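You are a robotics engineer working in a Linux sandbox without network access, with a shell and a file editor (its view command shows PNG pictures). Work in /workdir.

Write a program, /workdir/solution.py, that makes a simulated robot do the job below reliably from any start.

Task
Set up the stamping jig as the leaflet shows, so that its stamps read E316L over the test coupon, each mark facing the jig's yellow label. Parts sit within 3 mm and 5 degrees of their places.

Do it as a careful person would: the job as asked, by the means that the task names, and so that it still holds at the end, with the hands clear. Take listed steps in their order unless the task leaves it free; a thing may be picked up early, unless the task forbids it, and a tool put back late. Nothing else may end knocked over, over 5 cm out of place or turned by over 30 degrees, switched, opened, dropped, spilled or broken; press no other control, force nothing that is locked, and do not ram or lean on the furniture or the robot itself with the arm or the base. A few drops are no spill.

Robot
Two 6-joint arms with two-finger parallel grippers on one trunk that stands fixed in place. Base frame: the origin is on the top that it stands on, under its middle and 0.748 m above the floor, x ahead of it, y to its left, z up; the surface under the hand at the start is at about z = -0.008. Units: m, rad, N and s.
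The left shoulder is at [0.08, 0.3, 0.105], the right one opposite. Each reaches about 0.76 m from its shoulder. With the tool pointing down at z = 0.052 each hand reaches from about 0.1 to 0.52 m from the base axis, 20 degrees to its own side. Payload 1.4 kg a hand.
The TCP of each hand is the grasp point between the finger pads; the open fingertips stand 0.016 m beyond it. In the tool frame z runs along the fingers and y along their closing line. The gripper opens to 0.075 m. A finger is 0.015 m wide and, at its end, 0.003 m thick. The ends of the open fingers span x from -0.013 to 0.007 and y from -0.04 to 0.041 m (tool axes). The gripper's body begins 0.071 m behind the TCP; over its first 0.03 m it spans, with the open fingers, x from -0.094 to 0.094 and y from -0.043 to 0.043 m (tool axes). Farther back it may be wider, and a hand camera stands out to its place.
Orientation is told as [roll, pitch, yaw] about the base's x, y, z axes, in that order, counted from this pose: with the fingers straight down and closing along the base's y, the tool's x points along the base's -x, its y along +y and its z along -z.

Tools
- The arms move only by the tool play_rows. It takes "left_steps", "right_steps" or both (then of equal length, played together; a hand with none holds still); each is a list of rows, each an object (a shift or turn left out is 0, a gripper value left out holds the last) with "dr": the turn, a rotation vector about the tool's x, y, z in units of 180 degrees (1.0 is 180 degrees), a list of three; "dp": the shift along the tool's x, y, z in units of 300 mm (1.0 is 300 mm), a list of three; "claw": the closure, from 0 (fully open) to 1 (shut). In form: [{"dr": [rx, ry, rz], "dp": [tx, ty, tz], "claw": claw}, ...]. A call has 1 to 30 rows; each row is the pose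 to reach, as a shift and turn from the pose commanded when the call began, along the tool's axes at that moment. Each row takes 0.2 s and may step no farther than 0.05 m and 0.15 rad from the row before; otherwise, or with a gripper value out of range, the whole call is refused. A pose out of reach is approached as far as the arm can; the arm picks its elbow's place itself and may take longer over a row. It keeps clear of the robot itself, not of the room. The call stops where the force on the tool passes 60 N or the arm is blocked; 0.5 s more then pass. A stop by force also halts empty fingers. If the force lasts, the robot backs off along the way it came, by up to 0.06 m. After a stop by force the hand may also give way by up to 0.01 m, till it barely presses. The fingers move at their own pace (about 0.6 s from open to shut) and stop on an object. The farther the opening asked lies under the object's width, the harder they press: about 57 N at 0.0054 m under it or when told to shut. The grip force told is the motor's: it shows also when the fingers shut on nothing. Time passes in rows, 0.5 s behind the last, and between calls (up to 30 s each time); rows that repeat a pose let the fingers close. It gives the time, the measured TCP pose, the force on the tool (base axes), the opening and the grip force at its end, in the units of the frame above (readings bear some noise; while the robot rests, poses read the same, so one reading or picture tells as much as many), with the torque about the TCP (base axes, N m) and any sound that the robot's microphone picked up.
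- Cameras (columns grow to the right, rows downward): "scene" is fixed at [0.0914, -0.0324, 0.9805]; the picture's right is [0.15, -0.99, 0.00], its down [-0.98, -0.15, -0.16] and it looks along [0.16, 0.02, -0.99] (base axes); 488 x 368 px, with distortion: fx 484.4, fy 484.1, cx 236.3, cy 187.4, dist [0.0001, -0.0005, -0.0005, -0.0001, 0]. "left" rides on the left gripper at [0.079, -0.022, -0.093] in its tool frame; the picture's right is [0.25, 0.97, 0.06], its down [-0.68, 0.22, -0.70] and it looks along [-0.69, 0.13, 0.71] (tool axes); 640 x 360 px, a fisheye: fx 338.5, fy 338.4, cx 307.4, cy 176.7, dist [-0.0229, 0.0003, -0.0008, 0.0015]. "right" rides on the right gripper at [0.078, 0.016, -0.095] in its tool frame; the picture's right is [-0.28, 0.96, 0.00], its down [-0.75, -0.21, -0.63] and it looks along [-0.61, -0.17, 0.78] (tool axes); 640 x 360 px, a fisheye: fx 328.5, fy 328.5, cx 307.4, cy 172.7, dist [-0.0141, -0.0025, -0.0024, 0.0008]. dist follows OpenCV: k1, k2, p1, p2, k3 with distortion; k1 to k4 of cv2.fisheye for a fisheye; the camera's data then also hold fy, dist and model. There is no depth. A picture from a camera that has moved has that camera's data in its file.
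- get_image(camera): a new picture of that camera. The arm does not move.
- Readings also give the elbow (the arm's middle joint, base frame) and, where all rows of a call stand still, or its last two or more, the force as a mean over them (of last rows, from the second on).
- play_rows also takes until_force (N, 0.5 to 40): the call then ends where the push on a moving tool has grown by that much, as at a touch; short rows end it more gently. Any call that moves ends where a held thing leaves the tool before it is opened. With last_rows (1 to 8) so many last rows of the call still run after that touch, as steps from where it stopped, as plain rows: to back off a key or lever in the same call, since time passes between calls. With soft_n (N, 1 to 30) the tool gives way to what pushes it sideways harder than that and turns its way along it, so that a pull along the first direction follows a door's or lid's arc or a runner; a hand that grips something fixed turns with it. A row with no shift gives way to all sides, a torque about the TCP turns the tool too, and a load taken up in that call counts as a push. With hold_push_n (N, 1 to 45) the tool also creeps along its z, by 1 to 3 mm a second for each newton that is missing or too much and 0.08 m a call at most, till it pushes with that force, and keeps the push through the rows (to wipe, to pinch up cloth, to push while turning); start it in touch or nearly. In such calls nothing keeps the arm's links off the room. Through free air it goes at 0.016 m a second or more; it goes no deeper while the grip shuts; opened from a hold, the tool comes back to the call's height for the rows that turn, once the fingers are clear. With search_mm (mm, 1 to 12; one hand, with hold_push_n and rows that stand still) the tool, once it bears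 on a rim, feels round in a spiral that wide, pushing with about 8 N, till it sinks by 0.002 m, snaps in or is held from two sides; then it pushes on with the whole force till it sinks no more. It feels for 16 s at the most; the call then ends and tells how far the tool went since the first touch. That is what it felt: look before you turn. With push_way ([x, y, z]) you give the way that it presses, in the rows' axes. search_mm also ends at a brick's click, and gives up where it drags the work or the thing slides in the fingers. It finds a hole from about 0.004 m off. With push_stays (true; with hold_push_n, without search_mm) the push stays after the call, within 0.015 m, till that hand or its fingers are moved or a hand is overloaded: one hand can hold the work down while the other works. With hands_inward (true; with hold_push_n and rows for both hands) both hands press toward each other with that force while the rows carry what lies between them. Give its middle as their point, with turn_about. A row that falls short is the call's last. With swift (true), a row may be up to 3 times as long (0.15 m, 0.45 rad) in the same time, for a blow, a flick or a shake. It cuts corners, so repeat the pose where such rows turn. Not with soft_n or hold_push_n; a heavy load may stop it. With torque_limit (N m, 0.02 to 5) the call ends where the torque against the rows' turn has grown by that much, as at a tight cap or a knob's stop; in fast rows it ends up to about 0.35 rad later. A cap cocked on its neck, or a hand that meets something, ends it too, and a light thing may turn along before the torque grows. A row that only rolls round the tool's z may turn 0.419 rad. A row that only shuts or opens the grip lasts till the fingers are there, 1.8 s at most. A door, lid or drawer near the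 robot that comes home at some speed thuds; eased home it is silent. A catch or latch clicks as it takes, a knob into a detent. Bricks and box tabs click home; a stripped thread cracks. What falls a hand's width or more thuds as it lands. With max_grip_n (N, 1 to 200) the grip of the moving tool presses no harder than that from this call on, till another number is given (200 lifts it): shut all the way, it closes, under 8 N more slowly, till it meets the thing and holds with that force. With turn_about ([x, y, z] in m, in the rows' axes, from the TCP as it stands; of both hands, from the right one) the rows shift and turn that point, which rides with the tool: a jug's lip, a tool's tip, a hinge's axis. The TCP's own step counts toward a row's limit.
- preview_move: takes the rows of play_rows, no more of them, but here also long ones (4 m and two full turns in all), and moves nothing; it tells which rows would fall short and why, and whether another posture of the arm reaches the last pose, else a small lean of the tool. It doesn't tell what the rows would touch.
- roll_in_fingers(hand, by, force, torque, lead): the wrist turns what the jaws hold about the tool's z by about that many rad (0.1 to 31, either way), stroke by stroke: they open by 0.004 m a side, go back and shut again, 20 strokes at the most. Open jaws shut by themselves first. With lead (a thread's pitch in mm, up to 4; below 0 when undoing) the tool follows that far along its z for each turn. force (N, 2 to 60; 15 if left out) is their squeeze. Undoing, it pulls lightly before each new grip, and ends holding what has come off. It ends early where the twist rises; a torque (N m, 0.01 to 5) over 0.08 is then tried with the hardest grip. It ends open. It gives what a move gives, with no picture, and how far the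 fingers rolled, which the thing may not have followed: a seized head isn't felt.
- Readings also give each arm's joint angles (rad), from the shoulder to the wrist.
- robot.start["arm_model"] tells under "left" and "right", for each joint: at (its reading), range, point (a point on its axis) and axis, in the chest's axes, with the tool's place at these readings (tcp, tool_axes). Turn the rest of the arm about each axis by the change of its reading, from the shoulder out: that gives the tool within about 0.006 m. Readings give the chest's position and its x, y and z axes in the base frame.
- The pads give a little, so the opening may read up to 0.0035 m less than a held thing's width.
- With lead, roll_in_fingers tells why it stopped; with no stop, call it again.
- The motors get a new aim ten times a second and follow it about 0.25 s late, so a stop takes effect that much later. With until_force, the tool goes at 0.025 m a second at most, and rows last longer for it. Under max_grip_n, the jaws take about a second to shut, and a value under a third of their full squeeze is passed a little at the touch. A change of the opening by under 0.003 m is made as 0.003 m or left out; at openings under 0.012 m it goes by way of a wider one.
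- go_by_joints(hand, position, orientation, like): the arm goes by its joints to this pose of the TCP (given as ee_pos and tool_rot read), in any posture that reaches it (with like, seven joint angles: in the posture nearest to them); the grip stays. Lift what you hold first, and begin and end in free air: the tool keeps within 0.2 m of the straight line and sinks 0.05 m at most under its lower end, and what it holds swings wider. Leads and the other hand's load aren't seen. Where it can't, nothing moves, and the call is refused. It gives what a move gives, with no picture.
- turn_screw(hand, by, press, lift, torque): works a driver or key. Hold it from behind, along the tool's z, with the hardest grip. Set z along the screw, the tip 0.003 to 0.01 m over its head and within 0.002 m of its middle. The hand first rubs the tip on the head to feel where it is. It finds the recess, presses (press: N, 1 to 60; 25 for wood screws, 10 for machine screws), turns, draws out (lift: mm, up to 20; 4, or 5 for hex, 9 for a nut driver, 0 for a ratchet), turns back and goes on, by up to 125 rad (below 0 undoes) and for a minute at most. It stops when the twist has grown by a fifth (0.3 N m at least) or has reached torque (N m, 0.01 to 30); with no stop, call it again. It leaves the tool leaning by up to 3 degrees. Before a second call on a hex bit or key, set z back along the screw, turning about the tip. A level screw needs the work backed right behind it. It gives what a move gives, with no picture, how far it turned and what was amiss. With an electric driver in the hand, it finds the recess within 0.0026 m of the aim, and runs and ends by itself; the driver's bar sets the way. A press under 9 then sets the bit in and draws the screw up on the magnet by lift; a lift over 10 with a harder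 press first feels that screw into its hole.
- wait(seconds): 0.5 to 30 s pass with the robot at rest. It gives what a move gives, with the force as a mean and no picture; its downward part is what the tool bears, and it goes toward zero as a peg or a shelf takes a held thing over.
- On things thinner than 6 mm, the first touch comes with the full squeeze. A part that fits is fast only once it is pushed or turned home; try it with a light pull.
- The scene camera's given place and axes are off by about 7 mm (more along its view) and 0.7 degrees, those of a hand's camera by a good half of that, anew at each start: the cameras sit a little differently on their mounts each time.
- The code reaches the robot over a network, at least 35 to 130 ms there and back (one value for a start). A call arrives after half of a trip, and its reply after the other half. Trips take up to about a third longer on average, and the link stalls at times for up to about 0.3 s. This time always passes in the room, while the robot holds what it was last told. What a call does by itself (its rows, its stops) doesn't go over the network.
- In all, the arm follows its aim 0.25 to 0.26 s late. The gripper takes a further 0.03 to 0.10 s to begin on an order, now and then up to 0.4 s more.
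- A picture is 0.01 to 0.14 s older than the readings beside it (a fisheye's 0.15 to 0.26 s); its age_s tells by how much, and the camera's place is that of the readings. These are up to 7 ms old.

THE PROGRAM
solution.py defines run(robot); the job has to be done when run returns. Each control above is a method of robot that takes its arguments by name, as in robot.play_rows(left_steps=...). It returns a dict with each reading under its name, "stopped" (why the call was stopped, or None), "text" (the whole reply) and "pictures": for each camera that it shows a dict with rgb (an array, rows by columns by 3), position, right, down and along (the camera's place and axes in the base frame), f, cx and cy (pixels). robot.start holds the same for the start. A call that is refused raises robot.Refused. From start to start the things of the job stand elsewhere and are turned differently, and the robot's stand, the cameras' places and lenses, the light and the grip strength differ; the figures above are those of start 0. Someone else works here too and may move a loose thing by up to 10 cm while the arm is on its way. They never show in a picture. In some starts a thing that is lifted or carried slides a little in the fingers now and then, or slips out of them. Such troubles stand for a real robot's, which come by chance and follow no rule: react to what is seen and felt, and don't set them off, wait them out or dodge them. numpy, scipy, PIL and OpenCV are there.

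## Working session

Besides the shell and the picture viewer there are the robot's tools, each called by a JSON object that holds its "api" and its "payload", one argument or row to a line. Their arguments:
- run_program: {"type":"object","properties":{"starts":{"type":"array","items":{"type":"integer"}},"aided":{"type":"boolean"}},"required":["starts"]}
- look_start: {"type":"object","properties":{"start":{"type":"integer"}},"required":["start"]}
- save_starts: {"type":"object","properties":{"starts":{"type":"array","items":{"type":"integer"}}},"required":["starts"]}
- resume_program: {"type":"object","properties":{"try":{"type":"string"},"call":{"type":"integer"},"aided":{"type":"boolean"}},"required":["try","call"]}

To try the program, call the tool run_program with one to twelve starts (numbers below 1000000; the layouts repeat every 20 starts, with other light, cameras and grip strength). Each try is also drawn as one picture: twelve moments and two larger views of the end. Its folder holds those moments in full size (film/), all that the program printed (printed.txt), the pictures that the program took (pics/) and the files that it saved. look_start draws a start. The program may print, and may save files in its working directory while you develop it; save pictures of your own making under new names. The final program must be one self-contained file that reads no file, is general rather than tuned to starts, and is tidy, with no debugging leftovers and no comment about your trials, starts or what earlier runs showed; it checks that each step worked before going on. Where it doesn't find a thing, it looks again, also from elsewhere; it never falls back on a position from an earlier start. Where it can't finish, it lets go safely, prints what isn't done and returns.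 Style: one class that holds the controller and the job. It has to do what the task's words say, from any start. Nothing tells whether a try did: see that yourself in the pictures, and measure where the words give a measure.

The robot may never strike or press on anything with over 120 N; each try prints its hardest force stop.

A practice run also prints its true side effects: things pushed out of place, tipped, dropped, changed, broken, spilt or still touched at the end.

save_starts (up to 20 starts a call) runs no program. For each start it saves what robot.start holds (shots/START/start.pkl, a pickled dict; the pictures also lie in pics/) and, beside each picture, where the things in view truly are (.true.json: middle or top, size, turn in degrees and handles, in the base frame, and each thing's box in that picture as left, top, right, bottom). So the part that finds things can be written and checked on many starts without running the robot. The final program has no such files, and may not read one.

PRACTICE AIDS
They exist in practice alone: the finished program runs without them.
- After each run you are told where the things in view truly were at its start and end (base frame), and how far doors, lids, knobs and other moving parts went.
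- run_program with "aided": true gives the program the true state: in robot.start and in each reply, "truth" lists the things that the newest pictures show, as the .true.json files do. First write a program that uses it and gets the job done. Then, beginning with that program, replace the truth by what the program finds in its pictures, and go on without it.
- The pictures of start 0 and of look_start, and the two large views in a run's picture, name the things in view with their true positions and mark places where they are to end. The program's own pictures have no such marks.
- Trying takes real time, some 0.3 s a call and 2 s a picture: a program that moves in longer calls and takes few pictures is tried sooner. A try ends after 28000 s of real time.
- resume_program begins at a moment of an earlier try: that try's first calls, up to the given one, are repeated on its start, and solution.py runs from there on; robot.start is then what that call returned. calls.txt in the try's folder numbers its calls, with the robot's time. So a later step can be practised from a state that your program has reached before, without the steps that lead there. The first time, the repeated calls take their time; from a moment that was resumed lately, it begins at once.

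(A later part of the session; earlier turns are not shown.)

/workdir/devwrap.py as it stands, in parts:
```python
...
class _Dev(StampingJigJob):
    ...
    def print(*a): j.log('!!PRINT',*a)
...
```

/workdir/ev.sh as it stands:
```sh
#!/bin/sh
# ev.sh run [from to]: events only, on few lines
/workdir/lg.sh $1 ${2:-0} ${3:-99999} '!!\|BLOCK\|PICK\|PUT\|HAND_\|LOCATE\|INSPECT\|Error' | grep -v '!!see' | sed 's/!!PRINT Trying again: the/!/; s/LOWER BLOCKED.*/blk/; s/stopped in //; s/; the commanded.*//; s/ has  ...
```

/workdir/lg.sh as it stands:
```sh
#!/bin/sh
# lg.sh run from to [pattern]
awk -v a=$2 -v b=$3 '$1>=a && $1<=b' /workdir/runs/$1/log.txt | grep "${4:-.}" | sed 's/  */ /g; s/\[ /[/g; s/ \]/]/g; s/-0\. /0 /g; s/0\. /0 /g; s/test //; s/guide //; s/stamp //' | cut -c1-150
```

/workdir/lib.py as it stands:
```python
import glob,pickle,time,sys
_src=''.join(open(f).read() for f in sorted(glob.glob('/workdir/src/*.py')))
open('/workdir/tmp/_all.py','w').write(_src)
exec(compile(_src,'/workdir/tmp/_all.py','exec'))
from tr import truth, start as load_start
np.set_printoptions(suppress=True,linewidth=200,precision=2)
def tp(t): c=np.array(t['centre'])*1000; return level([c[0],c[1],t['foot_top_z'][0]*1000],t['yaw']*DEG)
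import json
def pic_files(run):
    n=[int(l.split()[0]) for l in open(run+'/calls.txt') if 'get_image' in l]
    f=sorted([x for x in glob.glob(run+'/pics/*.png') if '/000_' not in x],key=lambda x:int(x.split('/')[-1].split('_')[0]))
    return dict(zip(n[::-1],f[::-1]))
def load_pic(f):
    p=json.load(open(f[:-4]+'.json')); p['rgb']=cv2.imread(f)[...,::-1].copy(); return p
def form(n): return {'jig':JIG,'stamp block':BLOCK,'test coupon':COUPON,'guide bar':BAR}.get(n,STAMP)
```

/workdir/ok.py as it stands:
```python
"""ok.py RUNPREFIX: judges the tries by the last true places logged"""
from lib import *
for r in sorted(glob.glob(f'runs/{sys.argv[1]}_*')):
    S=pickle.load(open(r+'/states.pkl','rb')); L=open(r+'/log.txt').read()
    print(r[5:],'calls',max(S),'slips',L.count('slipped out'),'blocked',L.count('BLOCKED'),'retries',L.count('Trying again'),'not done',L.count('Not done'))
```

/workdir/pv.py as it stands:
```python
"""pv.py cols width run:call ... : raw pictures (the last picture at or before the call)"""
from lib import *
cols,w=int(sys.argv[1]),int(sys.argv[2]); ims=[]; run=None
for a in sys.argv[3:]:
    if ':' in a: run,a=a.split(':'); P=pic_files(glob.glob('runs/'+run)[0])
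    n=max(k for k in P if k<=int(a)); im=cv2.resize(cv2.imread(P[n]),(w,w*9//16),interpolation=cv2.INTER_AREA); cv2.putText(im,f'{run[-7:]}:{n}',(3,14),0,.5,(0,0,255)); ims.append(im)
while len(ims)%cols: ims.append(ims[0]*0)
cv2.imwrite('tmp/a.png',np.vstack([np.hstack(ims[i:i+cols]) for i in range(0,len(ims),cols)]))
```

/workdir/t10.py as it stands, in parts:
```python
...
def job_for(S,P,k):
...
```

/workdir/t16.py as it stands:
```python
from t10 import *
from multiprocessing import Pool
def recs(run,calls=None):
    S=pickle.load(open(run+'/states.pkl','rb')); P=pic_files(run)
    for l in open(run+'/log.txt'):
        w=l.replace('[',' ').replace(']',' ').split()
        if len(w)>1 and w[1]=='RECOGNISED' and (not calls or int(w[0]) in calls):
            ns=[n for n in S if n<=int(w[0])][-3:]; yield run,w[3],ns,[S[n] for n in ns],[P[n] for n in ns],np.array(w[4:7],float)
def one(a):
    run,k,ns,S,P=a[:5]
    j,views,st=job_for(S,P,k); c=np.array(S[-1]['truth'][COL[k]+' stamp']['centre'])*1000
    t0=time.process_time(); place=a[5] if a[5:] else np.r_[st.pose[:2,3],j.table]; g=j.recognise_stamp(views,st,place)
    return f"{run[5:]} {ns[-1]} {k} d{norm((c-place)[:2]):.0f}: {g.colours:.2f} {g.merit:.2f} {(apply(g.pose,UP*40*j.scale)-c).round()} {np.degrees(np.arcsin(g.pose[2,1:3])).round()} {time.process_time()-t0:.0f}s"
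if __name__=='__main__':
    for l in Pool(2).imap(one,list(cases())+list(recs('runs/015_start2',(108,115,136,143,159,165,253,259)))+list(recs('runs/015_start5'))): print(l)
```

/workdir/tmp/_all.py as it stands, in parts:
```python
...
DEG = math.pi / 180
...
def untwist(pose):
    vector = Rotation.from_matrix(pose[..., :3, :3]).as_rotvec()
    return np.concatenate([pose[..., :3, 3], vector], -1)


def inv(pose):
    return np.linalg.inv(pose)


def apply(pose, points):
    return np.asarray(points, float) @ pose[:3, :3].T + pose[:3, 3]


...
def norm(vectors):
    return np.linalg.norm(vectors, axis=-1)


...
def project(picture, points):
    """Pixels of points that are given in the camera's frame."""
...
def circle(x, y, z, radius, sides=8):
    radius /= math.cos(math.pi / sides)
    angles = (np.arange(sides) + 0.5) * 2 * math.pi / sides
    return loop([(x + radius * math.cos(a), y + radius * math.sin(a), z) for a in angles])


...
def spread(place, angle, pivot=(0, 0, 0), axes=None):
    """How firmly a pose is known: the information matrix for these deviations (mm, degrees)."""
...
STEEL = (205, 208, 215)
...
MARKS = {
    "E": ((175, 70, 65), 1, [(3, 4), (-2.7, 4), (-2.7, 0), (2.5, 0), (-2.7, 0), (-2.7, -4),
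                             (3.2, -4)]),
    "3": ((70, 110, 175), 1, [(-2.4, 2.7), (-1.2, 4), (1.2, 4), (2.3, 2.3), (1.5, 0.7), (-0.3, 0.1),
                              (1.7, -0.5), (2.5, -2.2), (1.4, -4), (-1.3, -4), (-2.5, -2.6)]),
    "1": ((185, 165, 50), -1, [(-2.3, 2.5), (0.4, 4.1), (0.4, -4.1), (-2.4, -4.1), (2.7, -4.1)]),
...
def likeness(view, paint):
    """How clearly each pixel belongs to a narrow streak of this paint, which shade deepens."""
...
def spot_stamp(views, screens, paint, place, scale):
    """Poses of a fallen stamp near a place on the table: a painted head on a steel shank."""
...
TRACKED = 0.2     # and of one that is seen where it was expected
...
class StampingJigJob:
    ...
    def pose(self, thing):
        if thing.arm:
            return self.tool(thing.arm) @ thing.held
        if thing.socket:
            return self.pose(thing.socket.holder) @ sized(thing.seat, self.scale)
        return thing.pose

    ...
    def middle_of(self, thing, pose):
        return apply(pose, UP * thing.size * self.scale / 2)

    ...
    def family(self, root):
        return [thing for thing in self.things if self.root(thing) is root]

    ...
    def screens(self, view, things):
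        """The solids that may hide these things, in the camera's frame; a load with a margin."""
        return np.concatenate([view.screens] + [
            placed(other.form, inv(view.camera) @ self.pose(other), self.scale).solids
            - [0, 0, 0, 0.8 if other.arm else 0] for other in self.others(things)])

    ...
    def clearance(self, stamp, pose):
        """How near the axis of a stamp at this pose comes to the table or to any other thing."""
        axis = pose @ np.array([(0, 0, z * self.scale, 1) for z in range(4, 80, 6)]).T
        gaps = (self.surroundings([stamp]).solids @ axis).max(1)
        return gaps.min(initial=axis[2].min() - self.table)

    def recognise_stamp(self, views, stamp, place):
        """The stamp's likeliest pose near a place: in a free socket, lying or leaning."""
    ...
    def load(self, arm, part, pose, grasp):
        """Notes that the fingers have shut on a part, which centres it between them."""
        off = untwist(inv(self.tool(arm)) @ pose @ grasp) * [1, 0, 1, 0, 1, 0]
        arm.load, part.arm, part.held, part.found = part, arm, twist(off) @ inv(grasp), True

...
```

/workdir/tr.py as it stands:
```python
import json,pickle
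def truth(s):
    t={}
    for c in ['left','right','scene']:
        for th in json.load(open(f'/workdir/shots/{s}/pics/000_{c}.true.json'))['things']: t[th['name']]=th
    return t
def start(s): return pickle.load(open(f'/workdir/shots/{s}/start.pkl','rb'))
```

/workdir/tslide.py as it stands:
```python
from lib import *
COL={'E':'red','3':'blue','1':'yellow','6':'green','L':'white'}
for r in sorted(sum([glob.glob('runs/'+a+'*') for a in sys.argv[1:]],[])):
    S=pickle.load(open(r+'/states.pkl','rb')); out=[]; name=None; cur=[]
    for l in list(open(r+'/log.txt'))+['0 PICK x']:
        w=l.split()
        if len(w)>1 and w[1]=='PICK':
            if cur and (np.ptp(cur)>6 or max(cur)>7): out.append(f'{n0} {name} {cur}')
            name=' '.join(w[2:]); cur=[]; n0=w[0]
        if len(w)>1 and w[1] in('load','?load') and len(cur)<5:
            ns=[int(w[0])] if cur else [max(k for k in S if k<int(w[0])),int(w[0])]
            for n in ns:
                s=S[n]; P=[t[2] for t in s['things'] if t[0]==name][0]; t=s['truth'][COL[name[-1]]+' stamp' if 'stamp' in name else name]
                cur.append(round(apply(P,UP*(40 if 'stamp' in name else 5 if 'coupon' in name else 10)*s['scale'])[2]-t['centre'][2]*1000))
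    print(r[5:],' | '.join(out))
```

{"api": "run_program", "payload": {
  "starts": [13,19,18,1,5,6,9,3],
  "aided": true
}}

```text
start 13: the program ran to its end; ended at 992 s after 524 calls; force stops 0; side effects: none; picture: runs/021_start13/film.png
truly, at the start (base frame, m): stamping jig base middle [0.292, 0.054, 0.034], turned 25.0 degrees; test coupon middle [0.239, 0.249, 0.026], turned -80.0 degrees; guide bar middle [0.295, 0.264, 0.032], turned 107.0 degrees; green stamp middle [0.281, -0.232, 0.046], turned 91.0 degrees; white stamp middle [0.353, -0.135, 0.046], turned 86.0 degrees; blue stamp middle [0.355, -0.231, 0.046], turned 91.0 degrees; yellow stamp middle [0.28, -0.184, 0.046], turned 91.0 degrees; red stamp middle [0.278, -0.089, 0.046], turned 91.0 degrees; pink stamp middle [0.354, -0.183, 0.046], turned -89.0 degrees; guide board middle [0.276, 0.256, 0.01], turned -80.0 degrees; turntable base middle [0.432, 0.429, 0.043], turned -56.0 degrees; stamp block middle [0.316, -0.16, 0.016], turned -89.0 degrees; purple stamp middle [0.279, -0.137, 0.046], turned -89.0 degrees; orange stamp middle [0.352, -0.088, 0.046], turned -89.0 degrees; leaflet middle [0.59, 0.111, 0.132], turned -90.0 degrees; blanket middle [0.301, 0.657, 0.021], its own corners [[0.219, 0.649, 0.003], [0.326, 0.592, 0.001], [0.392, 0.568, 0.001], [0.351, 0.748, 0.001]], 18% lying open
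truly, at the end (base frame, m): stamping jig base middle [0.292, 0.054, 0.034], turned 25.0 degrees; test coupon middle [0.292, 0.054, 0.035], turned -155.0 degrees; guide bar middle [0.292, 0.054, 0.052], turned 25.0 degrees; green stamp middle [0.312, 0.063, 0.082], turned 24.0 degrees; white stamp middle [0.331, 0.072, 0.082], turned 24.0 degrees; blue stamp middle [0.272, 0.045, 0.082], turned 25.0 degrees; yellow stamp middle [0.292, 0.054, 0.082], turned 25.0 degrees; red stamp middle [0.253, 0.036, 0.082], turned 24.0 degrees; guide board middle [0.276, 0.256, 0.01], turned -80.0 degrees; turntable base middle [0.432, 0.429, 0.043], turned -56.0 degrees; pink stamp middle [0.354, -0.183, 0.046], turned -89.0 degrees; purple stamp middle [0.279, -0.137, 0.046], turned -89.0 degrees; stamp block middle [0.316, -0.16, 0.016], turned -89.0 degrees; blanket middle [0.301, 0.657, 0.021], its own corners [[0.219, 0.649, 0.003], [0.326, 0.592, 0.001], [0.392, 0.568, 0.001], [0.351, 0.748, 0.001]], 18% lying open; orange stamp middle [0.352, -0.088, 0.046], turned -89.0 degrees

start 19: the program ran to its end; ended at 823 s after 416 calls; force stops 0; side effects: none; picture: runs/021_start19/film.png
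truly, at the start (base frame, m): stamping jig base middle [0.238, -0.002, 0.028], turned -4.0 degrees; test coupon middle [0.267, 0.261, 0.021], turned -109.0 degrees; guide bar middle [0.337, 0.227, 0.026], turned 80.0 degrees; green stamp middle [0.205, -0.111, 0.039], turned 69.0 degrees; white stamp middle [0.25, -0.173, 0.039], turned 69.0 degrees; blue stamp middle [0.22, -0.251, 0.039], turned 69.0 degrees; yellow stamp middle [0.16, -0.228, 0.039], turned 69.0 degrees; red stamp middle [0.175, -0.189, 0.039], turned 69.0 degrees; pink stamp middle [0.235, -0.212, 0.039], turned -111.0 degrees; guide board middle [0.307, 0.249, 0.007], turned -106.0 degrees; stamp block middle [0.212, -0.181, 0.012], turned -111.0 degrees; orange stamp middle [0.265, -0.134, 0.039], turned -111.0 degrees; turntable base middle [0.555, 0.346, 0.042], turned -139.0 degrees; purple stamp middle [0.19, -0.15, 0.039], turned -111.0 degrees; leaflet middle [0.474, -0.119, 0.13], turned -90.0 degrees; blanket middle [0.431, 0.605, 0.019], its own corners [[0.35, 0.621, 0.001], [0.436, 0.536, -0.001], [0.493, 0.494, -0.001], [0.504, 0.678, -0.001]], 18% lying open
truly, at the end (base frame, m): stamping jig base middle [0.238, -0.002, 0.028], turned -4.0 degrees; test coupon middle [0.238, -0.002, 0.028], turned 176.0 degrees; guide bar middle [0.238, -0.002, 0.043], turned -4.0 degrees; green stamp middle [0.257, -0.003, 0.07], turned -5.0 degrees; white stamp middle [0.275, -0.005, 0.07], turned -3.0 degrees; blue stamp middle [0.219, -0.001, 0.07], turned -4.0 degrees; yellow stamp middle [0.239, -0.002, 0.07], turned -4.0 degrees; red stamp middle [0.201, 0.0, 0.07], turned -5.0 degrees; pink stamp middle [0.235, -0.212, 0.039], turned -111.0 degrees; guide board middle [0.307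, 0.249, 0.007], turned -106.0 degrees; stamp block middle [0.212, -0.181, 0.012], turned -111.0 degrees; purple stamp middle [0.19, -0.15, 0.039], turned -111.0 degrees; orange stamp middle [0.265, -0.134, 0.039], turned -111.0 degrees; blanket middle [0.431, 0.605, 0.019], its own corners [[0.35, 0.621, 0.001], [0.436, 0.536, -0.001], [0.493, 0.494, -0.001], [0.504, 0.678, -0.001]], 18% lying open; turntable base middle [0.555, 0.346, 0.042], turned -139.0 degrees; leaflet middle [0.474, -0.119, 0.13], turned -90.0 degrees

start 18: the program ran to its end; ended at 973 s after 455 calls; force stops 0; side effects: none; picture: runs/021_start18/film.png
truly, at the start (base frame, m): stamping jig base middle [0.304, 0.059, 0.029], turned -43.0 degrees; test coupon middle [0.269, 0.279, 0.021], turned -139.0 degrees; guide bar middle [0.364, 0.249, 0.029], turned 100.0 degrees; green stamp middle [0.322, -0.119, 0.041], turned 94.0 degrees; white stamp middle [0.256, -0.168, 0.041], turned 94.0 degrees; blue stamp middle [0.26, -0.212, 0.041], turned 94.0 degrees; yellow stamp middle [0.328, -0.207, 0.041], turned 94.0 degrees; red stamp middle [0.25, -0.08, 0.041], turned 94.0 degrees; guide board middle [0.313, 0.269, 0.008], turned -93.0 degrees; pink stamp middle [0.325, -0.163, 0.041], turned -86.0 degrees; stamp block middle [0.289, -0.144, 0.012], turned -86.0 degrees; turntable base middle [0.541, 0.43, 0.041], turned -113.0 degrees; purple stamp middle [0.253, -0.124, 0.041], turned -86.0 degrees; orange stamp middle [0.319, -0.075, 0.041], turned -86.0 degrees; leaflet middle [0.55, 0.003, 0.13], turned -105.0 degrees; blanket middle [0.341, 0.673, 0.019], its own corners [[0.259, 0.672, 0.001], [0.361, 0.607, -0.002], [0.425, 0.578, -0.001], [0.398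, 0.76, -0.002]], 18% lying open
truly, at the end (base frame, m): stamping jig base middle [0.304, 0.059, 0.029], turned -43.0 degrees; test coupon middle [0.304, 0.058, 0.03], turned 137.0 degrees; guide bar middle [0.304, 0.059, 0.046], turned 137.0 degrees; green stamp middle [0.318, 0.046, 0.074], turned -43.0 degrees; white stamp middle [0.333, 0.032, 0.074], turned -43.0 degrees; blue stamp middle [0.29, 0.072, 0.074], turned -43.0 degrees; yellow stamp middle [0.304, 0.059, 0.074], turned -42.0 degrees; red stamp middle [0.275, 0.085, 0.074], turned -43.0 degrees; guide board middle [0.313, 0.269, 0.008], turned -93.0 degrees; pink stamp middle [0.325, -0.163, 0.041], turned -86.0 degrees; purple stamp middle [0.253, -0.124, 0.041], turned -86.0 degrees; stamp block middle [0.289, -0.144, 0.012], turned -86.0 degrees; blanket middle [0.341, 0.673, 0.019], its own corners [[0.259, 0.672, 0.001], [0.361, 0.607, -0.002], [0.425, 0.578, -0.001], [0.398, 0.76, -0.002]], 18% lying open; turntable base middle [0.541, 0.43, 0.041], turned -113.0 degrees; orange stamp middle [0.319, -0.075, 0.041], turned -86.0 degrees

start 1: the program ran to its end; ended at 708 s after 356 calls; force stops 0; side effects: none; picture: runs/021_start1/film.png
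truly, at the start (base frame, m): stamping jig base middle [0.21, 0.011, 0.033], turned -20.0 degrees; test coupon middle [0.226, 0.181, 0.024], turned 87.0 degrees; guide bar middle [0.28, 0.193, 0.029], turned -82.0 degrees; green stamp middle [0.216, -0.236, 0.045], turned 82.0 degrees; white stamp middle [0.28, -0.292, 0.045], turned -98.0 degrees; blue stamp middle [0.209, -0.282, 0.045], turned 82.0 degrees; yellow stamp middle [0.294, -0.201, 0.045], turned 82.0 degrees; red stamp middle [0.229, -0.144, 0.045], turned -11.0 degrees; pink stamp middle [0.287, -0.246, 0.045], turned -98.0 degrees; turntable base middle [0.482, 0.388, 0.047], turned -66.0 degrees; orange stamp middle [0.3, -0.155, 0.045], turned -98.0 degrees; leaflet middle [0.503, -0.139, 0.132], turned -82.0 degrees; stamp block middle [0.255, -0.218, 0.015], turned -98.0 degrees; guide board middle [0.266, 0.179, 0.009], turned -93.0 degrees; purple stamp middle [0.222, -0.19, 0.045], turned -98.0 degrees; blanket middle [0.296, 0.581, 0.021], its own corners [[0.213, 0.58, 0.003], [0.316, 0.515, 0.0], [0.38, 0.487, 0.0], [0.352, 0.669, 0.0]], 18% lying open
truly, at the end (base frame, m): stamping jig base middle [0.21, 0.011, 0.033], turned -20.0 degrees; test coupon middle [0.21, 0.011, 0.034], turned 160.0 degrees; guide bar middle [0.21, 0.011, 0.05], turned -20.0 degrees; green stamp middle [0.229, 0.004, 0.08], turned -21.0 degrees; white stamp middle [0.249, -0.004, 0.08], turned -19.0 degrees; blue stamp middle [0.191, 0.017, 0.08], turned -21.0 degrees; yellow stamp middle [0.21, 0.011, 0.08], turned -21.0 degrees; red stamp middle [0.172, 0.025, 0.08], turned -20.0 degrees; pink stamp middle [0.287, -0.246, 0.045], turned -98.0 degrees; stamp block middle [0.255, -0.218, 0.015],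 turned -98.0 degrees; purple stamp middle [0.222, -0.19, 0.045], turned -98.0 degrees; blanket middle [0.296, 0.581, 0.021], its own corners [[0.213, 0.58, 0.003], [0.316, 0.515, 0.0], [0.38, 0.487, 0.0], [0.352, 0.669, 0.0]], 18% lying open; orange stamp middle [0.3, -0.155, 0.045], turned -98.0 degrees; guide board middle [0.266, 0.179, 0.009], turned -93.0 degrees; turntable base middle [0.482, 0.388, 0.047], turned -66.0 degrees; leaflet middle [0.503, -0.139, 0.132], turned -82.0 degrees

start 5: the program crashed; ended at 2376 s after 1000 calls; force stops 0; side effects: none; picture: runs/021_start5/film.png
truly, at the start (base frame, m): stamping jig base middle [0.203, 0.07, 0.034], turned 9.0 degrees; test coupon middle [0.19, 0.285, 0.025], turned 106.0 degrees; guide bar middle [0.291, 0.279, 0.026], turned -52.0 degrees; green stamp middle [0.263, -0.09, 0.046], turned 99.0 degrees; white stamp middle [0.36, -0.22, 0.046], turned 99.0 degrees; blue stamp middle [0.344, -0.125, 0.046], turned 99.0 degrees; yellow stamp middle [0.278, -0.185, 0.046], turned 99.0 degrees; red stamp middle [0.286, -0.232, 0.046], turned 99.0 degrees; pink stamp middle [0.352, -0.173, 0.046], turned -81.0 degrees; stamp block middle [0.311, -0.155, 0.016], turned -81.0 degrees; turntable base middle [0.381, 0.457, 0.045], turned -100.0 degrees; guide board middle [0.231, 0.283, 0.009], turned -92.0 degrees; purple stamp middle [0.271, -0.138, 0.046], turned -81.0 degrees; orange stamp middle [0.336, -0.078, 0.046], turned -81.0 degrees; leaflet middle [0.557, 0.089, 0.132], turned -85.0 degrees; blanket middle [0.2, 0.663, 0.021], its own corners [[0.119, 0.646, 0.003], [0.233, 0.602, 0.0], [0.301, 0.587, 0.001], [0.238, 0.76, 0.0]], 18% lying open
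truly, at the end (base frame, m): stamping jig base middle [0.203, 0.07, 0.034], turned 9.0 degrees; test coupon middle [0.204, 0.071, 0.035], turned -172.0 degrees; guide bar middle [0.203, 0.07, 0.052], turned 9.0 degrees; green stamp middle [0.325, 0.027, 0.006], turned 34.0 degrees; white stamp middle [0.244, 0.077, 0.083], turned 9.0 degrees; blue stamp middle [0.224, 0.073, 0.083], turned -171.0 degrees; yellow stamp middle [0.203, 0.071, 0.083], turned 9.0 degrees; red stamp middle [0.161, 0.064, 0.083], turned 8.0 degrees; guide board middle [0.231, 0.283, 0.009], turned -92.0 degrees; orange stamp middle [0.336, -0.078, 0.046], turned -81.0 degrees; purple stamp middle [0.27, -0.138, 0.046], turned -81.0 degrees; pink stamp middle [0.352, -0.173, 0.046], turned -81.0 degrees; stamp block middle [0.311, -0.155, 0.016], turned -81.0 degrees; leaflet middle [0.557, 0.089, 0.132], turned -85.0 degrees
call cap

start 6: the program ran to its end; ended at 1052 s after 550 calls; force stops 0; side effects: none; picture: runs/021_start6/film.png
truly, at the start (base frame, m): stamping jig base middle [0.279, 0.168, 0.028], turned -131.0 degrees; test coupon middle [0.416, 0.361, 0.023], turned -134.0 degrees; guide bar middle [0.452, 0.319, 0.028], turned 42.0 degrees; green stamp middle [0.235, 0.018, 0.039], turned -125.0 degrees; white stamp middle [0.18, -0.046, 0.039], turned 50.0 degrees; blue stamp middle [0.153, -0.078, 0.039], turned -44.0 degrees; yellow stamp middle [0.257, -0.056, 0.039], turned 50.0 degrees; red stamp middle [0.203, -0.121, 0.039], turned 50.0 degrees; guide board middle [0.445, 0.333, 0.008], turned -134.0 degrees; pink stamp middle [0.23, -0.088, 0.039], turned -130.0 degrees; orange stamp middle [0.285, -0.024, 0.039], turned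 -130.0 degrees; stamp block middle [0.219, -0.051, 0.012], turned -130.0 degrees; leaflet middle [0.558, -0.003, 0.13], turned -126.0 degrees; purple stamp middle [0.208, -0.014, 0.039], turned -130.0 degrees; turntable base middle [0.72, 0.441, 0.041], turned -87.0 degrees; blanket middle [0.632, 0.653, 0.019], its own corners [[0.558, 0.69, 0.001], [0.619, 0.585, -0.001], [0.663, 0.53, -0.001], [0.722, 0.705, -0.001]], 18% lying open
truly, at the end (base frame, m): stamping jig base middle [0.279, 0.168, 0.028], turned -131.0 degrees; test coupon middle [0.279, 0.167, 0.029], turned -131.0 degrees; guide bar middle [0.279, 0.168, 0.043], turned 49.0 degrees; green stamp middle [0.267, 0.154, 0.071], turned -131.0 degrees; white stamp middle [0.254, 0.139, 0.071], turned -131.0 degrees; blue stamp middle [0.291, 0.181, 0.071], turned -131.0 degrees; yellow stamp middle [0.278, 0.168, 0.071], turned -131.0 degrees; red stamp middle [0.303, 0.196, 0.071], turned -131.0 degrees; guide board middle [0.445, 0.333, 0.008], turned -134.0 degrees; pink stamp middle [0.23, -0.088, 0.039], turned -130.0 degrees; stamp block middle [0.219, -0.051, 0.012], turned -130.0 degrees; orange stamp middle [0.284, -0.024, 0.039], turned -130.0 degrees; purple stamp middle [0.207, -0.014, 0.039], turned -130.0 degrees

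start 9: the program ran to its end; ended at 735 s after 371 calls; force stops 0; side effects: none; picture: runs/021_start9/film.png
truly, at the start (base frame, m): stamping jig base middle [0.295, 0.017, 0.025], turned 169.0 degrees; test coupon middle [0.212, 0.181, 0.019], turned 80.0 degrees; guide bar middle [0.279, 0.155, 0.023], turned 83.0 degrees; green stamp middle [0.335, -0.157, 0.036], turned 83.0 degrees; white stamp middle [0.274, -0.106, 0.036], turned -100.0 degrees; blue stamp middle [0.257, -0.234, 0.036], turned 83.0 degrees; yellow stamp middle [0.263, -0.191, 0.036], turned 79.0 degrees; red stamp middle [0.324, -0.243, 0.036], turned -11.0 degrees; pink stamp middle [0.329, -0.2, 0.036], turned -97.0 degrees; stamp block middle [0.299, -0.174, 0.009], turned -97.0 degrees; orange stamp middle [0.34, -0.114, 0.036], turned -97.0 degrees; purple stamp middle [0.268, -0.149, 0.036], turned -97.0 degrees; turntable base middle [0.491, 0.458, 0.039], turned -61.0 degrees; guide board middle [0.251, 0.174, 0.004], turned -100.0 degrees; leaflet middle [0.566, 0.048, 0.127], turned -84.0 degrees; blanket middle [0.282, 0.638, 0.016], its own corners [[0.2, 0.63, -0.003], [0.307, 0.573, -0.005], [0.373, 0.549, -0.005], [0.332, 0.729, -0.005]], 18% lying open
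truly, at the end (base frame, m): stamping jig base middle [0.295, 0.017, 0.025], turned 169.0 degrees; test coupon middle [0.296, 0.017, 0.026], turned 168.0 degrees; guide bar middle [0.295, 0.017, 0.041], turned 169.0 degrees; green stamp middle [0.277, 0.021, 0.069], turned 168.0 degrees; white stamp middle [0.258, 0.024, 0.069], turned 171.0 degrees; blue stamp middle [0.314, 0.014, 0.069], turned 169.0 degrees; yellow stamp middle [0.295, 0.017, 0.069], turned 168.0 degrees; red stamp middle [0.333, 0.01, 0.069], turned 170.0 degrees; pink stamp middle [0.329, -0.2, 0.036], turned -97.0 degrees; guide board middle [0.251, 0.174, 0.004], turned -100.0 degrees; stamp block middle [0.299, -0.174, 0.009], turned -97.0 degrees; purple stamp middle [0.268, -0.149, 0.036], turned -97.0 degrees; blanket middle [0.282, 0.638, 0.016], its own corners [[0.2, 0.63, -0.003], [0.307, 0.573, -0.005], [0.373, 0.549, -0.005], [0.332, 0.729, -0.005]], 18% lying open; turntable base middle [0.491, 0.458, 0.039], turned -61.0 degrees; orange stamp middle [0.34, -0.114, 0.036], turned -97.0 degrees

start 3: the program ran to its end; ended at 930 s after 447 calls; force stops 0; side effects: none; picture: runs/021_start3/film.png
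truly, at the start (base frame, m): stamping jig base middle [0.336, 0.101, 0.031], turned -104.0 degrees; test coupon middle [0.255, 0.346, 0.024], turned 83.0 degrees; guide bar middle [0.317, 0.332, 0.029], turned -81.0 degrees; green stamp middle [0.231, -0.028, 0.043], turned 82.0 degrees; white stamp middle [0.218, -0.121, 0.043], turned -5.0 degrees; blue stamp middle [0.211, -0.167, 0.043], turned 172.0 degrees; yellow stamp middle [0.296, -0.084, 0.043], turned 82.0 degrees; red stamp middle [0.283, -0.177, 0.043], turned 83.0 degrees; guide board middle [0.282, 0.334, 0.008], turned -107.0 degrees; pink stamp middle [0.29, -0.131, 0.043], turned -98.0 degrees; turntable base middle [0.507, 0.461, 0.045], turned -145.0 degrees; stamp block middle [0.257, -0.102, 0.013], turned -98.0 degrees; leaflet middle [0.577, 0.091, 0.13], turned -92.0 degrees; orange stamp middle [0.303, -0.038, 0.043], turned -98.0 degrees; purple stamp middle [0.224, -0.074, 0.043], turned -98.0 degrees; blanket middle [0.388, 0.709, 0.019], its own corners [[0.306, 0.716, 0.0], [0.401, 0.642, -0.002], [0.463, 0.607, -0.002], [0.452, 0.791, -0.002]], 18% lying open
truly, at the end (base frame, m): stamping jig base middle [0.336, 0.101, 0.031], turned -104.0 degrees; test coupon middle [0.336, 0.101, 0.031], turned -104.0 degrees; guide bar middle [0.336, 0.101, 0.048], turned 76.0 degrees; green stamp middle [0.331, 0.081, 0.078], turned -103.0 degrees; white stamp middle [0.326, 0.06, 0.078], turned -103.0 degrees; blue stamp middle [0.341, 0.121, 0.078], turned -103.0 degrees; yellow stamp middle [0.336, 0.1, 0.078], turned -104.0 degrees; red stamp middle [0.346, 0.141, 0.078], turned -103.0 degrees; guide board middle [0.282, 0.334, 0.008], turned -107.0 degrees; pink stamp middle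 [0.29, -0.131, 0.043], turned -98.0 degrees; stamp block middle [0.257, -0.102, 0.013], turned -98.0 degrees; turntable base middle [0.507, 0.461, 0.045], turned -145.0 degrees; purple stamp middle [0.224, -0.074, 0.043], turned -98.0 degrees; blanket middle [0.388, 0.709, 0.019], its own corners [[0.306, 0.716, 0.0], [0.401, 0.642, -0.002], [0.463, 0.607, -0.002], [0.452, 0.791, -0.002]], 18% lying open; orange stamp middle [0.302, -0.038, 0.043], turned -98.0 degrees
```

```bash
cd /workdir; python3 ok.py 021; python3 tslide.py 021; for s in 5; do echo "== $s"; ./ev.sh 021_start$s 60 9999 3000; done; for s in 13 6 19; do echo "== $s"; ./ev.sh 021_start$s 60 9999 1200; done
```

```text
021_start1 calls 354 slips 0 blocked 0 retries 0 not done 0
021_start13 calls 522 slips 2 blocked 0 retries 2 not done 0
021_start18 calls 453 slips 0 blocked 0 retries 1 not done 0
021_start19 calls 414 slips 0 blocked 0 retries 0 not done 0
021_start3 calls 445 slips 0 blocked 1 retries 0 not done 0
021_start5 calls 998 slips 3 blocked 0 retries 8 not done 0
021_start6 calls 548 slips 2 blocked 2 retries 2 not done 0
021_start9 calls 369 slips 0 blocked 1 retries 0 not done 0
021_start1 110 guide bar [-3, -1, 0, 4, 1] | 195 stamp L [-1, -1, 6, 3, 2]
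021_start13 269 stamp 6 [6, 7, -5, -3, -1] | 439 stamp 3 [-6, -5, 3, -1, -1]
021_start18 
021_start19 
021_start3 
021_start5 
021_start6 
021_start9 
== 5
 65 LOCATE coupon| 75 PICK coupon| 91 PUT coupon pocket| 108 PICK bar| 125 PUT bar pins| 146 PICK E| 161 PUT E hole 0| 183 PICK L| 197 PUT L hole 4| 218 PICK 1| 233 PUT 1 hole 2| 268 PICK 6| 286 PUT 6 hole 3| 289 STOP row 22 (left hand): the held thing left the tool| 289 !!SOUND heard: thud| 289 ! 6.| 289 LOCATE 6| 395 ! 6 was not found.| 395 LOCATE jig| 407 LOCATE block| 415 LOCATE 6| 521 ! 6 was not found.| 521 LOCATE jig| 530 LOCATE block| 538 LOCATE 6| 644 ! 6 was not found.| 644 LOCATE jig| 656 LOCATE block| 664 LOCATE 6| 709 PICK 6| 722 STOP row 7 (left hand): the held thing left the tool| 722 ! 6.| 722 LOCATE 6| 767 PICK 6| 779 HAND_OVER| 782 STOP row 12 (left hand): the held thing left the tool| 782 !!SOUND heard: thud| 782 ! 6.| 782 LOCATE 6| 837 PICK 3| 853 PUT 3 hole 1| 880 ! 6 lies where no hand can work.| 880 LOCATE 6| 994 ! 6 was not found.| 994 LOCATE jig|

== 13
 65 LOCATE coupon| 72 PICK coupon| 86 STOP row 7 (left hand): the held thing left the tool| 86 ! coupon.| 86 LOCATE coupon| 96 PICK coupon| 112 PUT coupon pocket| 136 PICK bar| 153 PUT bar pins| 185 PICK L| 203 PUT L hole 4| 230 PICK 6| 244 PUT 6 slot 2| 247 STOP row 12 (right hand): the held thing left the tool| 247 !!SOUND heard: thud| 247 ! 6.| 247 LOCATE 6| 269 PICK 6| 282 HAND_OVER| 301 PUT 6 hole 0| 324 INSPECT| 334 PICK 6| 349 PUT 6 hole 3| 388 PICK 1| 404 PUT 1 hole 2| 439 PICK 3| 455 PUT 3 hole 1| 477 PICK E| 492 PUT E hole 0| 513 INSPECT|

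== 6
 67 LOCATE bar| 76 LOCATE coupon| 83 PICK coupon| 95 STOP row 6 (left hand): the held thing left the tool| 95 ! coupon.| 95 LOCATE coupon| 105 PICK coupon| 119 PUT coupon pocket| 133 blk| 139 blk| 164 PICK bar| 182 PUT bar pins| 184 STOP row 7 (left hand): the held thing left the tool| 184 ! bar.| 184 LOCATE bar| 194 PICK bar| 211 PUT bar pins| 232 PICK E| 246 PUT E hole 0| 267 PICK 6| 282 PUT 6 hole 3| 318 PICK L| 332 PUT L hole 4| 352 PICK 1| 370 PUT 1 hole 2| 391 PICK 3| 407 PUT 3 slot 5| 431 PICK 3| 448 PUT 3 slot 7| 468 PICK 3| 483 PUT 3 slot 7| 504 PICK 3| 518 PUT 3 hole 1| 538 INSPECT|

== 19
 60 LOCATE bar| 69 LOCATE coupon| 76 PICK coupon| 92 PUT coupon pocket| 110 PICK bar| 125 PUT bar pins| 146 PICK L| 160 PUT L hole 4| 188 PICK 6| 202 PUT 6 slot 7| 225 PICK 1| 238 PUT 1 slot 2| 261 PICK 1| 276 PUT 1 hole 2| 294 PICK 3| 311 PUT 3 hole 1| 333 PICK 6| 347 PUT 6 hole 3| 363 PICK E| 380 PUT E hole 0| 405 INSPECT|
```

```bash
cd /workdir && cat > tw.py <<'EOF'
"""tw.py run truename: true middles over time"""
from lib import *
S=pickle.load(open(f'runs/{sys.argv[1]}/states.pkl','rb')); last=None
for n,s in S.items():
    t=[v for x,v in s['truth'].items() if sys.argv[2] in x][0]; c=np.array(t['centre'])*1000
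    if last is None or norm(c-last)>4: print(n,c,np.array(t['foot_top_z'])*1000,end=' | '); last=c
EOF
python3 tw.py 021_start5 "green"; echo; ./lg.sh 021_start5 286 396 | cut -c1-120; ./lg.sh 021_start5 690 900 'RECOG\|!!\|rescue\|PICK\|fallen' | cut -c1-120
```

```text
11 [263. -90.  46.] [ 4. 89.] | 285 [263. -91.  83.] [ 40. 125.] | 295 [346. 173.   6.] [ 0. 12.] | 779 [344. 171.  25.] [18. 32.] | 788 [325.  27.   6.] [ 0. 12.] | 
 286 PUT 6 hole 3
 289 !!STOP play_rows stopped in row 22 (left hand): the held thing left the tool; the commanded pose is now the measure
 289 !!SOUND heard: thud
 289 !!PRINT Trying again: the 6 has slipped out of the fingers.
 289 LOCATE 6
 289 FIND_STAMP 6
 301 RECOGNISED 6 [291.5 165.5 25.1] 0.09 0.17 [238.9 72.4 90.3] [2.4 0.4 9.7] -0.01
 301 FIND_STAMP 6
 312 RECOGNISED 6 [190 150 25.1] 0.13 0.16 [317.5 221.3 93.5] [1. 5.8 8.1] 0.26
 312 FIND_STAMP 6
 322 RECOGNISED 6 [330 300 25.1] 0.35 0.18 [341.6 180 11.3] [9.8 0.8 -1.9] -0.0
 322 FIND_STAMP 6
 331 RECOGNISED 6 [190 300 25.1] 0.14 0.1 [318.8 180.4 90.9] [-2.5 -4.3 -8.7] 0.0
 331 FIND_STAMP 6
 341 RECOGNISED 6 [330 0 25.1] 0.0 0.1 [279.4 71.9 32.9] [-4.9 4.2 -7.7] 0.0
 341 FIND_STAMP 6
 351 RECOGNISED 6 [190 0 25.1] 0.1 0.14 [240.3 74.9 90.6] [2.4 0.4 9.7] -0.0
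 351 FIND_STAMP 6
 363 RECOGNISED 6 [330 -150 25.1] 0.06 0.18 [279.7 -111.4 60.] [0.6 -7.1 7.] -0.04
 363 FIND_STAMP 6
 375 RECOGNISED 6 [190 -150 25.1] 0.08 0.16 [280.1 -111.3 59.7] [0.5 -6.9 7.2] -0.05
 375 FIND_STAMP 6
 385 RECOGNISED 6 [330 -300 25.1] 0.01 0.16 [283.9 -240.8 58.8] [-4. -3.3 8.6] -0.45
 385 FIND_STAMP 6
 395 RECOGNISED 6 [190 -300 25.1] 0.14 0.1 [82. -440 86.8] [0 0 10.] 0.0
 395 !!PRINT Trying again: the 6 was not found.
 395 LOCATE jig
 698 RECOGNISED 6 [330 300 25.1] 0.35 0.22 [336.9 188.1 16.1] [7.2 5.9 3.6] -0.71
 708 RECOGNISED 6 [336.9 188.1 16.1] 0.8 0.33 [349.3 182. 4.1] [9.6 2.7 -0.4] -0.03
 708 rescue ('left', 1.0, array([-1. , 0 , 0.3, 24.7]))
 709 PICK 6
 712 fallen 2 0.4 [-1. 1.3 -1.1 -0.3 0.8 0.9]
 716 fallen 2 0.46 [-4.7 -1.4 -2.8 -0.5 0.7 -0.2]
 719 fallen 2 0.45 [0 -1.3 -0.6 0.1 -0.1 0.4]
 722 !!STOP play_rows stopped in row 7 (left hand): the held thing left the tool; the commanded pose is now the measured
 722 !!PRINT Trying again: the 6 has slipped out of the fingers.
 735 RECOGNISED 6 [305.2 167.4 25.1] 0.0 0.1 [246.6 77.6 57.2] [1.3 -1.1 -9.8] 0.0
 746 RECOGNISED 6 [190 150 25.1] 0.14 0.21 [312.6 218.1 92.8] [-0.5 5.7 8.2] 0.12
 756 RECOGNISED 6 [330 300 25.1] 0.37 0.22 [335.2 186.3 16.3] [7.2 6.1 3.3] -0.71
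 766 RECOGNISED 6 [335.2 186.3 16.3] 0.82 0.34 [347.6 179.2 4.6] [9.5 3.2 -0.4] -0.04
 766 rescue ('left', 0.6, array([-1. , 0 , 0 , 27.9]))
 767 PICK 6
 770 fallen 2 0.39 [-0.8 0.9 -0.7 -0.4 0.8 0.7]
 773 fallen 2 0.43 [-3.9 -1.6 -2.9 -0.1 1.5 0.3]
 776 fallen 2 0.52 [-1.7 -1.5 -0.8 0.2 0.1 0.4]
 779 rescue None
 779 rescue None
 782 !!STOP play_rows stopped in row 12 (left hand): the held thing left the tool; the commanded pose is now the measure
 782 !!SOUND heard: thud
 782 !!PRINT Trying again: the 6 has slipped out of the fingers.
 794 RECOGNISED 6 [336.8 100.3 25.1] 0.54 0.36 [331. 35.7 5.2] [-5.6 8.3 0.4] -0.02
 804 RECOGNISED 6 [331. 35.7 5.2] 0.51 0.18 [336.1 35.9 8.3] [-5. 8.5 1.6] 0.05
 814 RECOGNISED 6 [330 150 25.1] 0.27 0.2 [328.5 45.2 12.] [-5.1 8.6 1.] 0.04
 824 RECOGNISED 6 [330 0 25.1] 0.38 0.2 [329. 45.8 7.8] [-5.5 8.3 0.1] -0.02
 834 RECOGNISED 6 [329. 45.8 7.8] 0.52 0.28 [334.6 34.6 7.] [-5.6 8.2 0.3] -0.01
 837 PICK 3
 880 rescue None
 880 !!PRINT Trying again: the 6 lies where no hand can work.
 889 RECOGNISED 6 [358.9 -0.8 25.1] 0.0 0.1 [253. 63.6 23.8] [-3.2 8.1 -5.] 0.0
 899 RECOGNISED 6 [330 -150 25.1] 0.11 0.2 [294.2 -13.7 63.1] [7.3 0.8 -6.8] -0.24
```

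```bash
cd /workdir && python3 pv.py 3 520 021_start5:295 298 301 798 801 804 828 831 834
```

```text
(no output)
```

View /workdir/tmp/a.png

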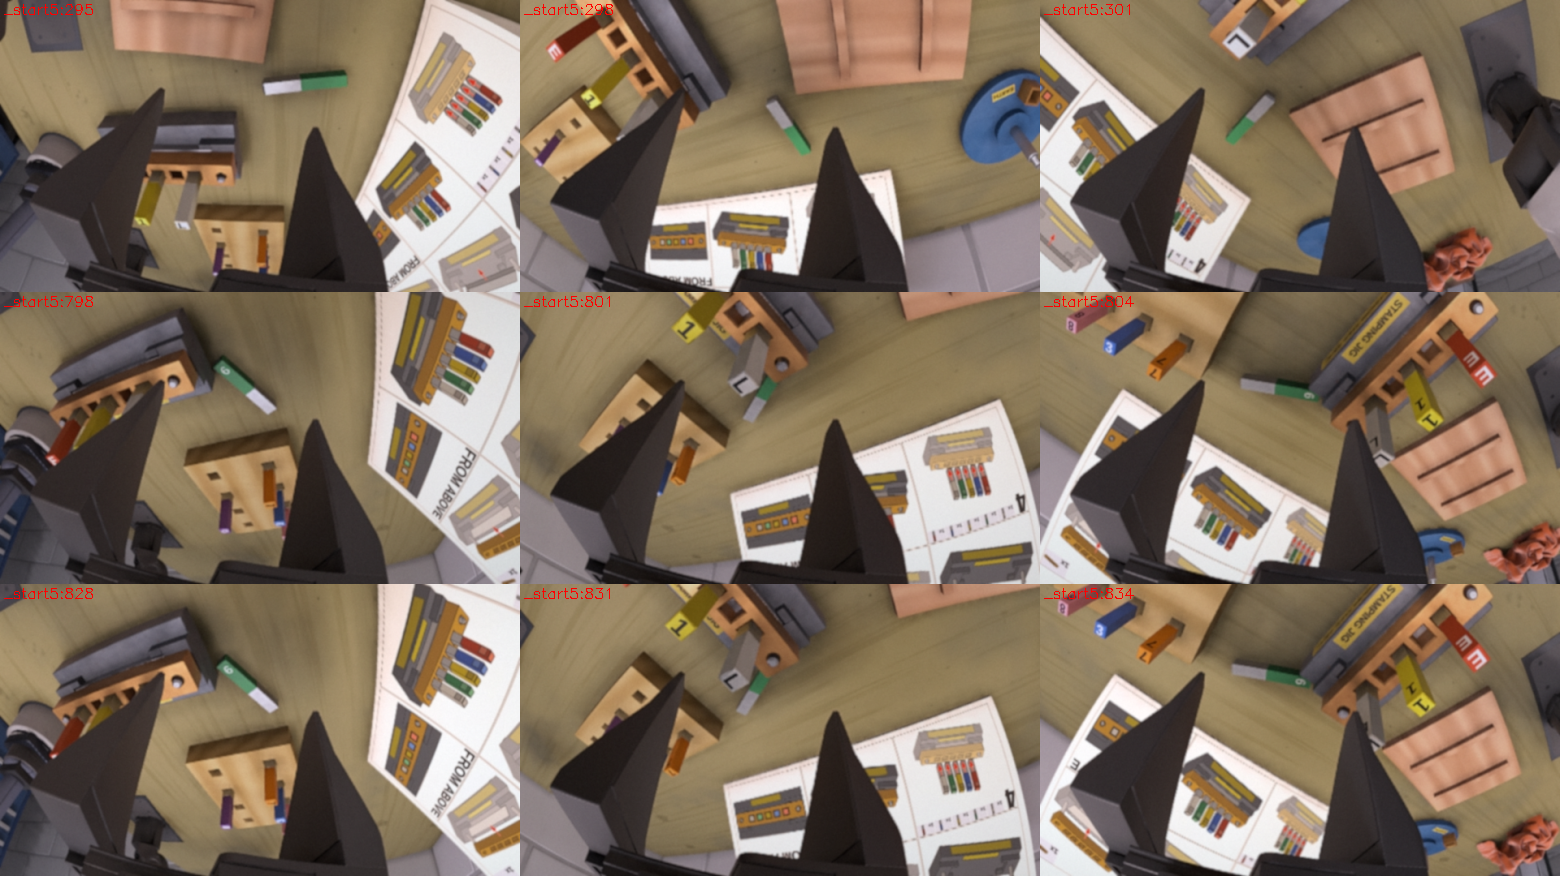

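```bash
cd /workdir && cat > t22.py <<'EOF'
"""candidates of one recognition"""
from t16 import *
for a in recs('runs/'+sys.argv[1],tuple(map(int,sys.argv[2:]))):
    run,k,ns,S,P,place=a
    j,views,st=job_for(S,P,k); c=np.array(S[-1]['truth'][COL[k]+' stamp']['centre'])*1000
    ff=j.fit_fallen; f0=j.fit; sc=[]
    def fit(*a,**k): r=f0(*a,**{**k,'least':-9}); sc.append(r and round(float(r.score),2)); return r if r and r.score>k.get('least',TRACKED) else None
    j.fit=fit
    def rec(v,s,p,d):
        sc.clear(); f=ff(v,s,p,d)
        if norm(j.middle_of(st,p)-c)<40: print('  ',j.middle_of(st,p)-c,p[:3,2],'->',j.middle_of(st,f.pose)-c,f.pose[:3,2],sc,round(j.clearance(st,f.pose),1))
        return f
    j.fit_fallen=rec; print(ns,c,j.table); g=j.recognise_stamp(views,st,place)
    for v in views:
        try: f=f0(v,j.family(j.jig),j.jig.pose,spread((5,5,3),(.5,.5,2)),reach=20); print('  jig',round(f.score,2),untwist(inv(j.jig.pose)@f.pose)/np.repeat([1,DEG],3))
        except Exception as e: print('  no jig')
EOF
python3 t22.py 021_start5 301 804; ./lg.sh 021_start5 0 70 calib
```

```text
[295, 298, 301] [346. 173.   6.] 0.112114286158473
  jig 0.25 [-6.15  4.8  -2.93 -0.23  0.3   0.08]
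  jig 0.29 [-5.58  5.45 -1.89 -0.64  0.27  0.46]
  jig 0.34 [-5.45  6.35 -0.07  0.49  0.35  0.62]
[798, 801, 804] [325.  27.   6.] 0.112114286158473
   [9.6  5.59 4.75] [-0.6   0.78  0.17] -> [11.11  8.92  2.24] [-0.5   0.85  0.16] [0.31, 0.13, 0.14, 0.34, 0.12, 0.14] 2.0
   [ 25.07 -11.17   0.11] [-0.57  0.82  0.  ] -> [ 23.69 -10.11   2.  ] [-0.58  0.81 -0.05] [0.21, 0.18, 0.14, 0.21, 0.19, 0.13] 6.1
   [ 1.29 27.1   7.47] [-0.38  0.91 -0.17] -> [-3.26 22.87  3.69] [-0.41  0.89 -0.21] [0.11, 0.2, 0.21, 0.08, 0.11, 0.26] 1.6
  jig 0.29 [-0.05 -5.81 -1.85 -0.21  0.15  0.19]
  jig 0.32 [-0.89 -4.11 -1.16 -0.22  0.14  0.02]
  jig 0.29 [-1.28 -5.51 -0.75 -0.69 -0.06 -0.44]
 26 calib 0.1 1.068 [0 -0.3 -0.4 0.1 -0.3 2.6]
 38 calib 0.6 1.073 [0.7 -0.5 -1. -1.2 2.8 0.6]
 56 calib 0.1 1.075 [0.5 0.7 -2.7 -0.6 2.6 0.2]
```

```bash
cd /workdir && cat > t23.py <<'EOF'
from t16 import *
for a in recs('runs/'+sys.argv[1],tuple(map(int,sys.argv[2:]))):
    run,k,ns,S,P,place=a
    j,views,st=job_for(S,P,k); c=np.array(S[-1]['truth'][COL[k]+' stamp']['centre'])*1000
    sc=[j.screens(v,[st]) for v in views]
    for p in spot_stamp(views,sc,MARKS[k][0],np.r_[place[:2],j.table],j.scale): print(j.middle_of(st,p),p[:3,2])
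    ims=[]
    for v in views:
        im=(np.dstack([likeness(v,STEEL),likeness(v,MARKS[k][0]),v.rgb.mean(2)/500])*255).astype('u1').copy()
        cv2.circle(im,tuple(project(v.picture,apply(inv(v.camera),c)).astype(int).tolist()),3,(255,255,255),-1); ims.append(cv2.resize(im,(520,292)))
    cv2.imwrite('tmp/a.png',np.hstack(ims))
EOF
python3 t23.py 021_start5 301
```

```text
[248.93  75.66  57.16] [ 0.13 -0.11 -0.98]
[227.14  85.64  20.73] [ 0.43 -0.83 -0.34]
[187.03 102.94  16.73] [-0.8  -0.49 -0.34]
[201.59  82.63  20.73] [-0.31 -0.89 -0.34]
[226.    60.28  48.29] [-0.34  0.06 -0.94]
[202.79  83.1   34.75] [-0.38 -0.91  0.17]
```

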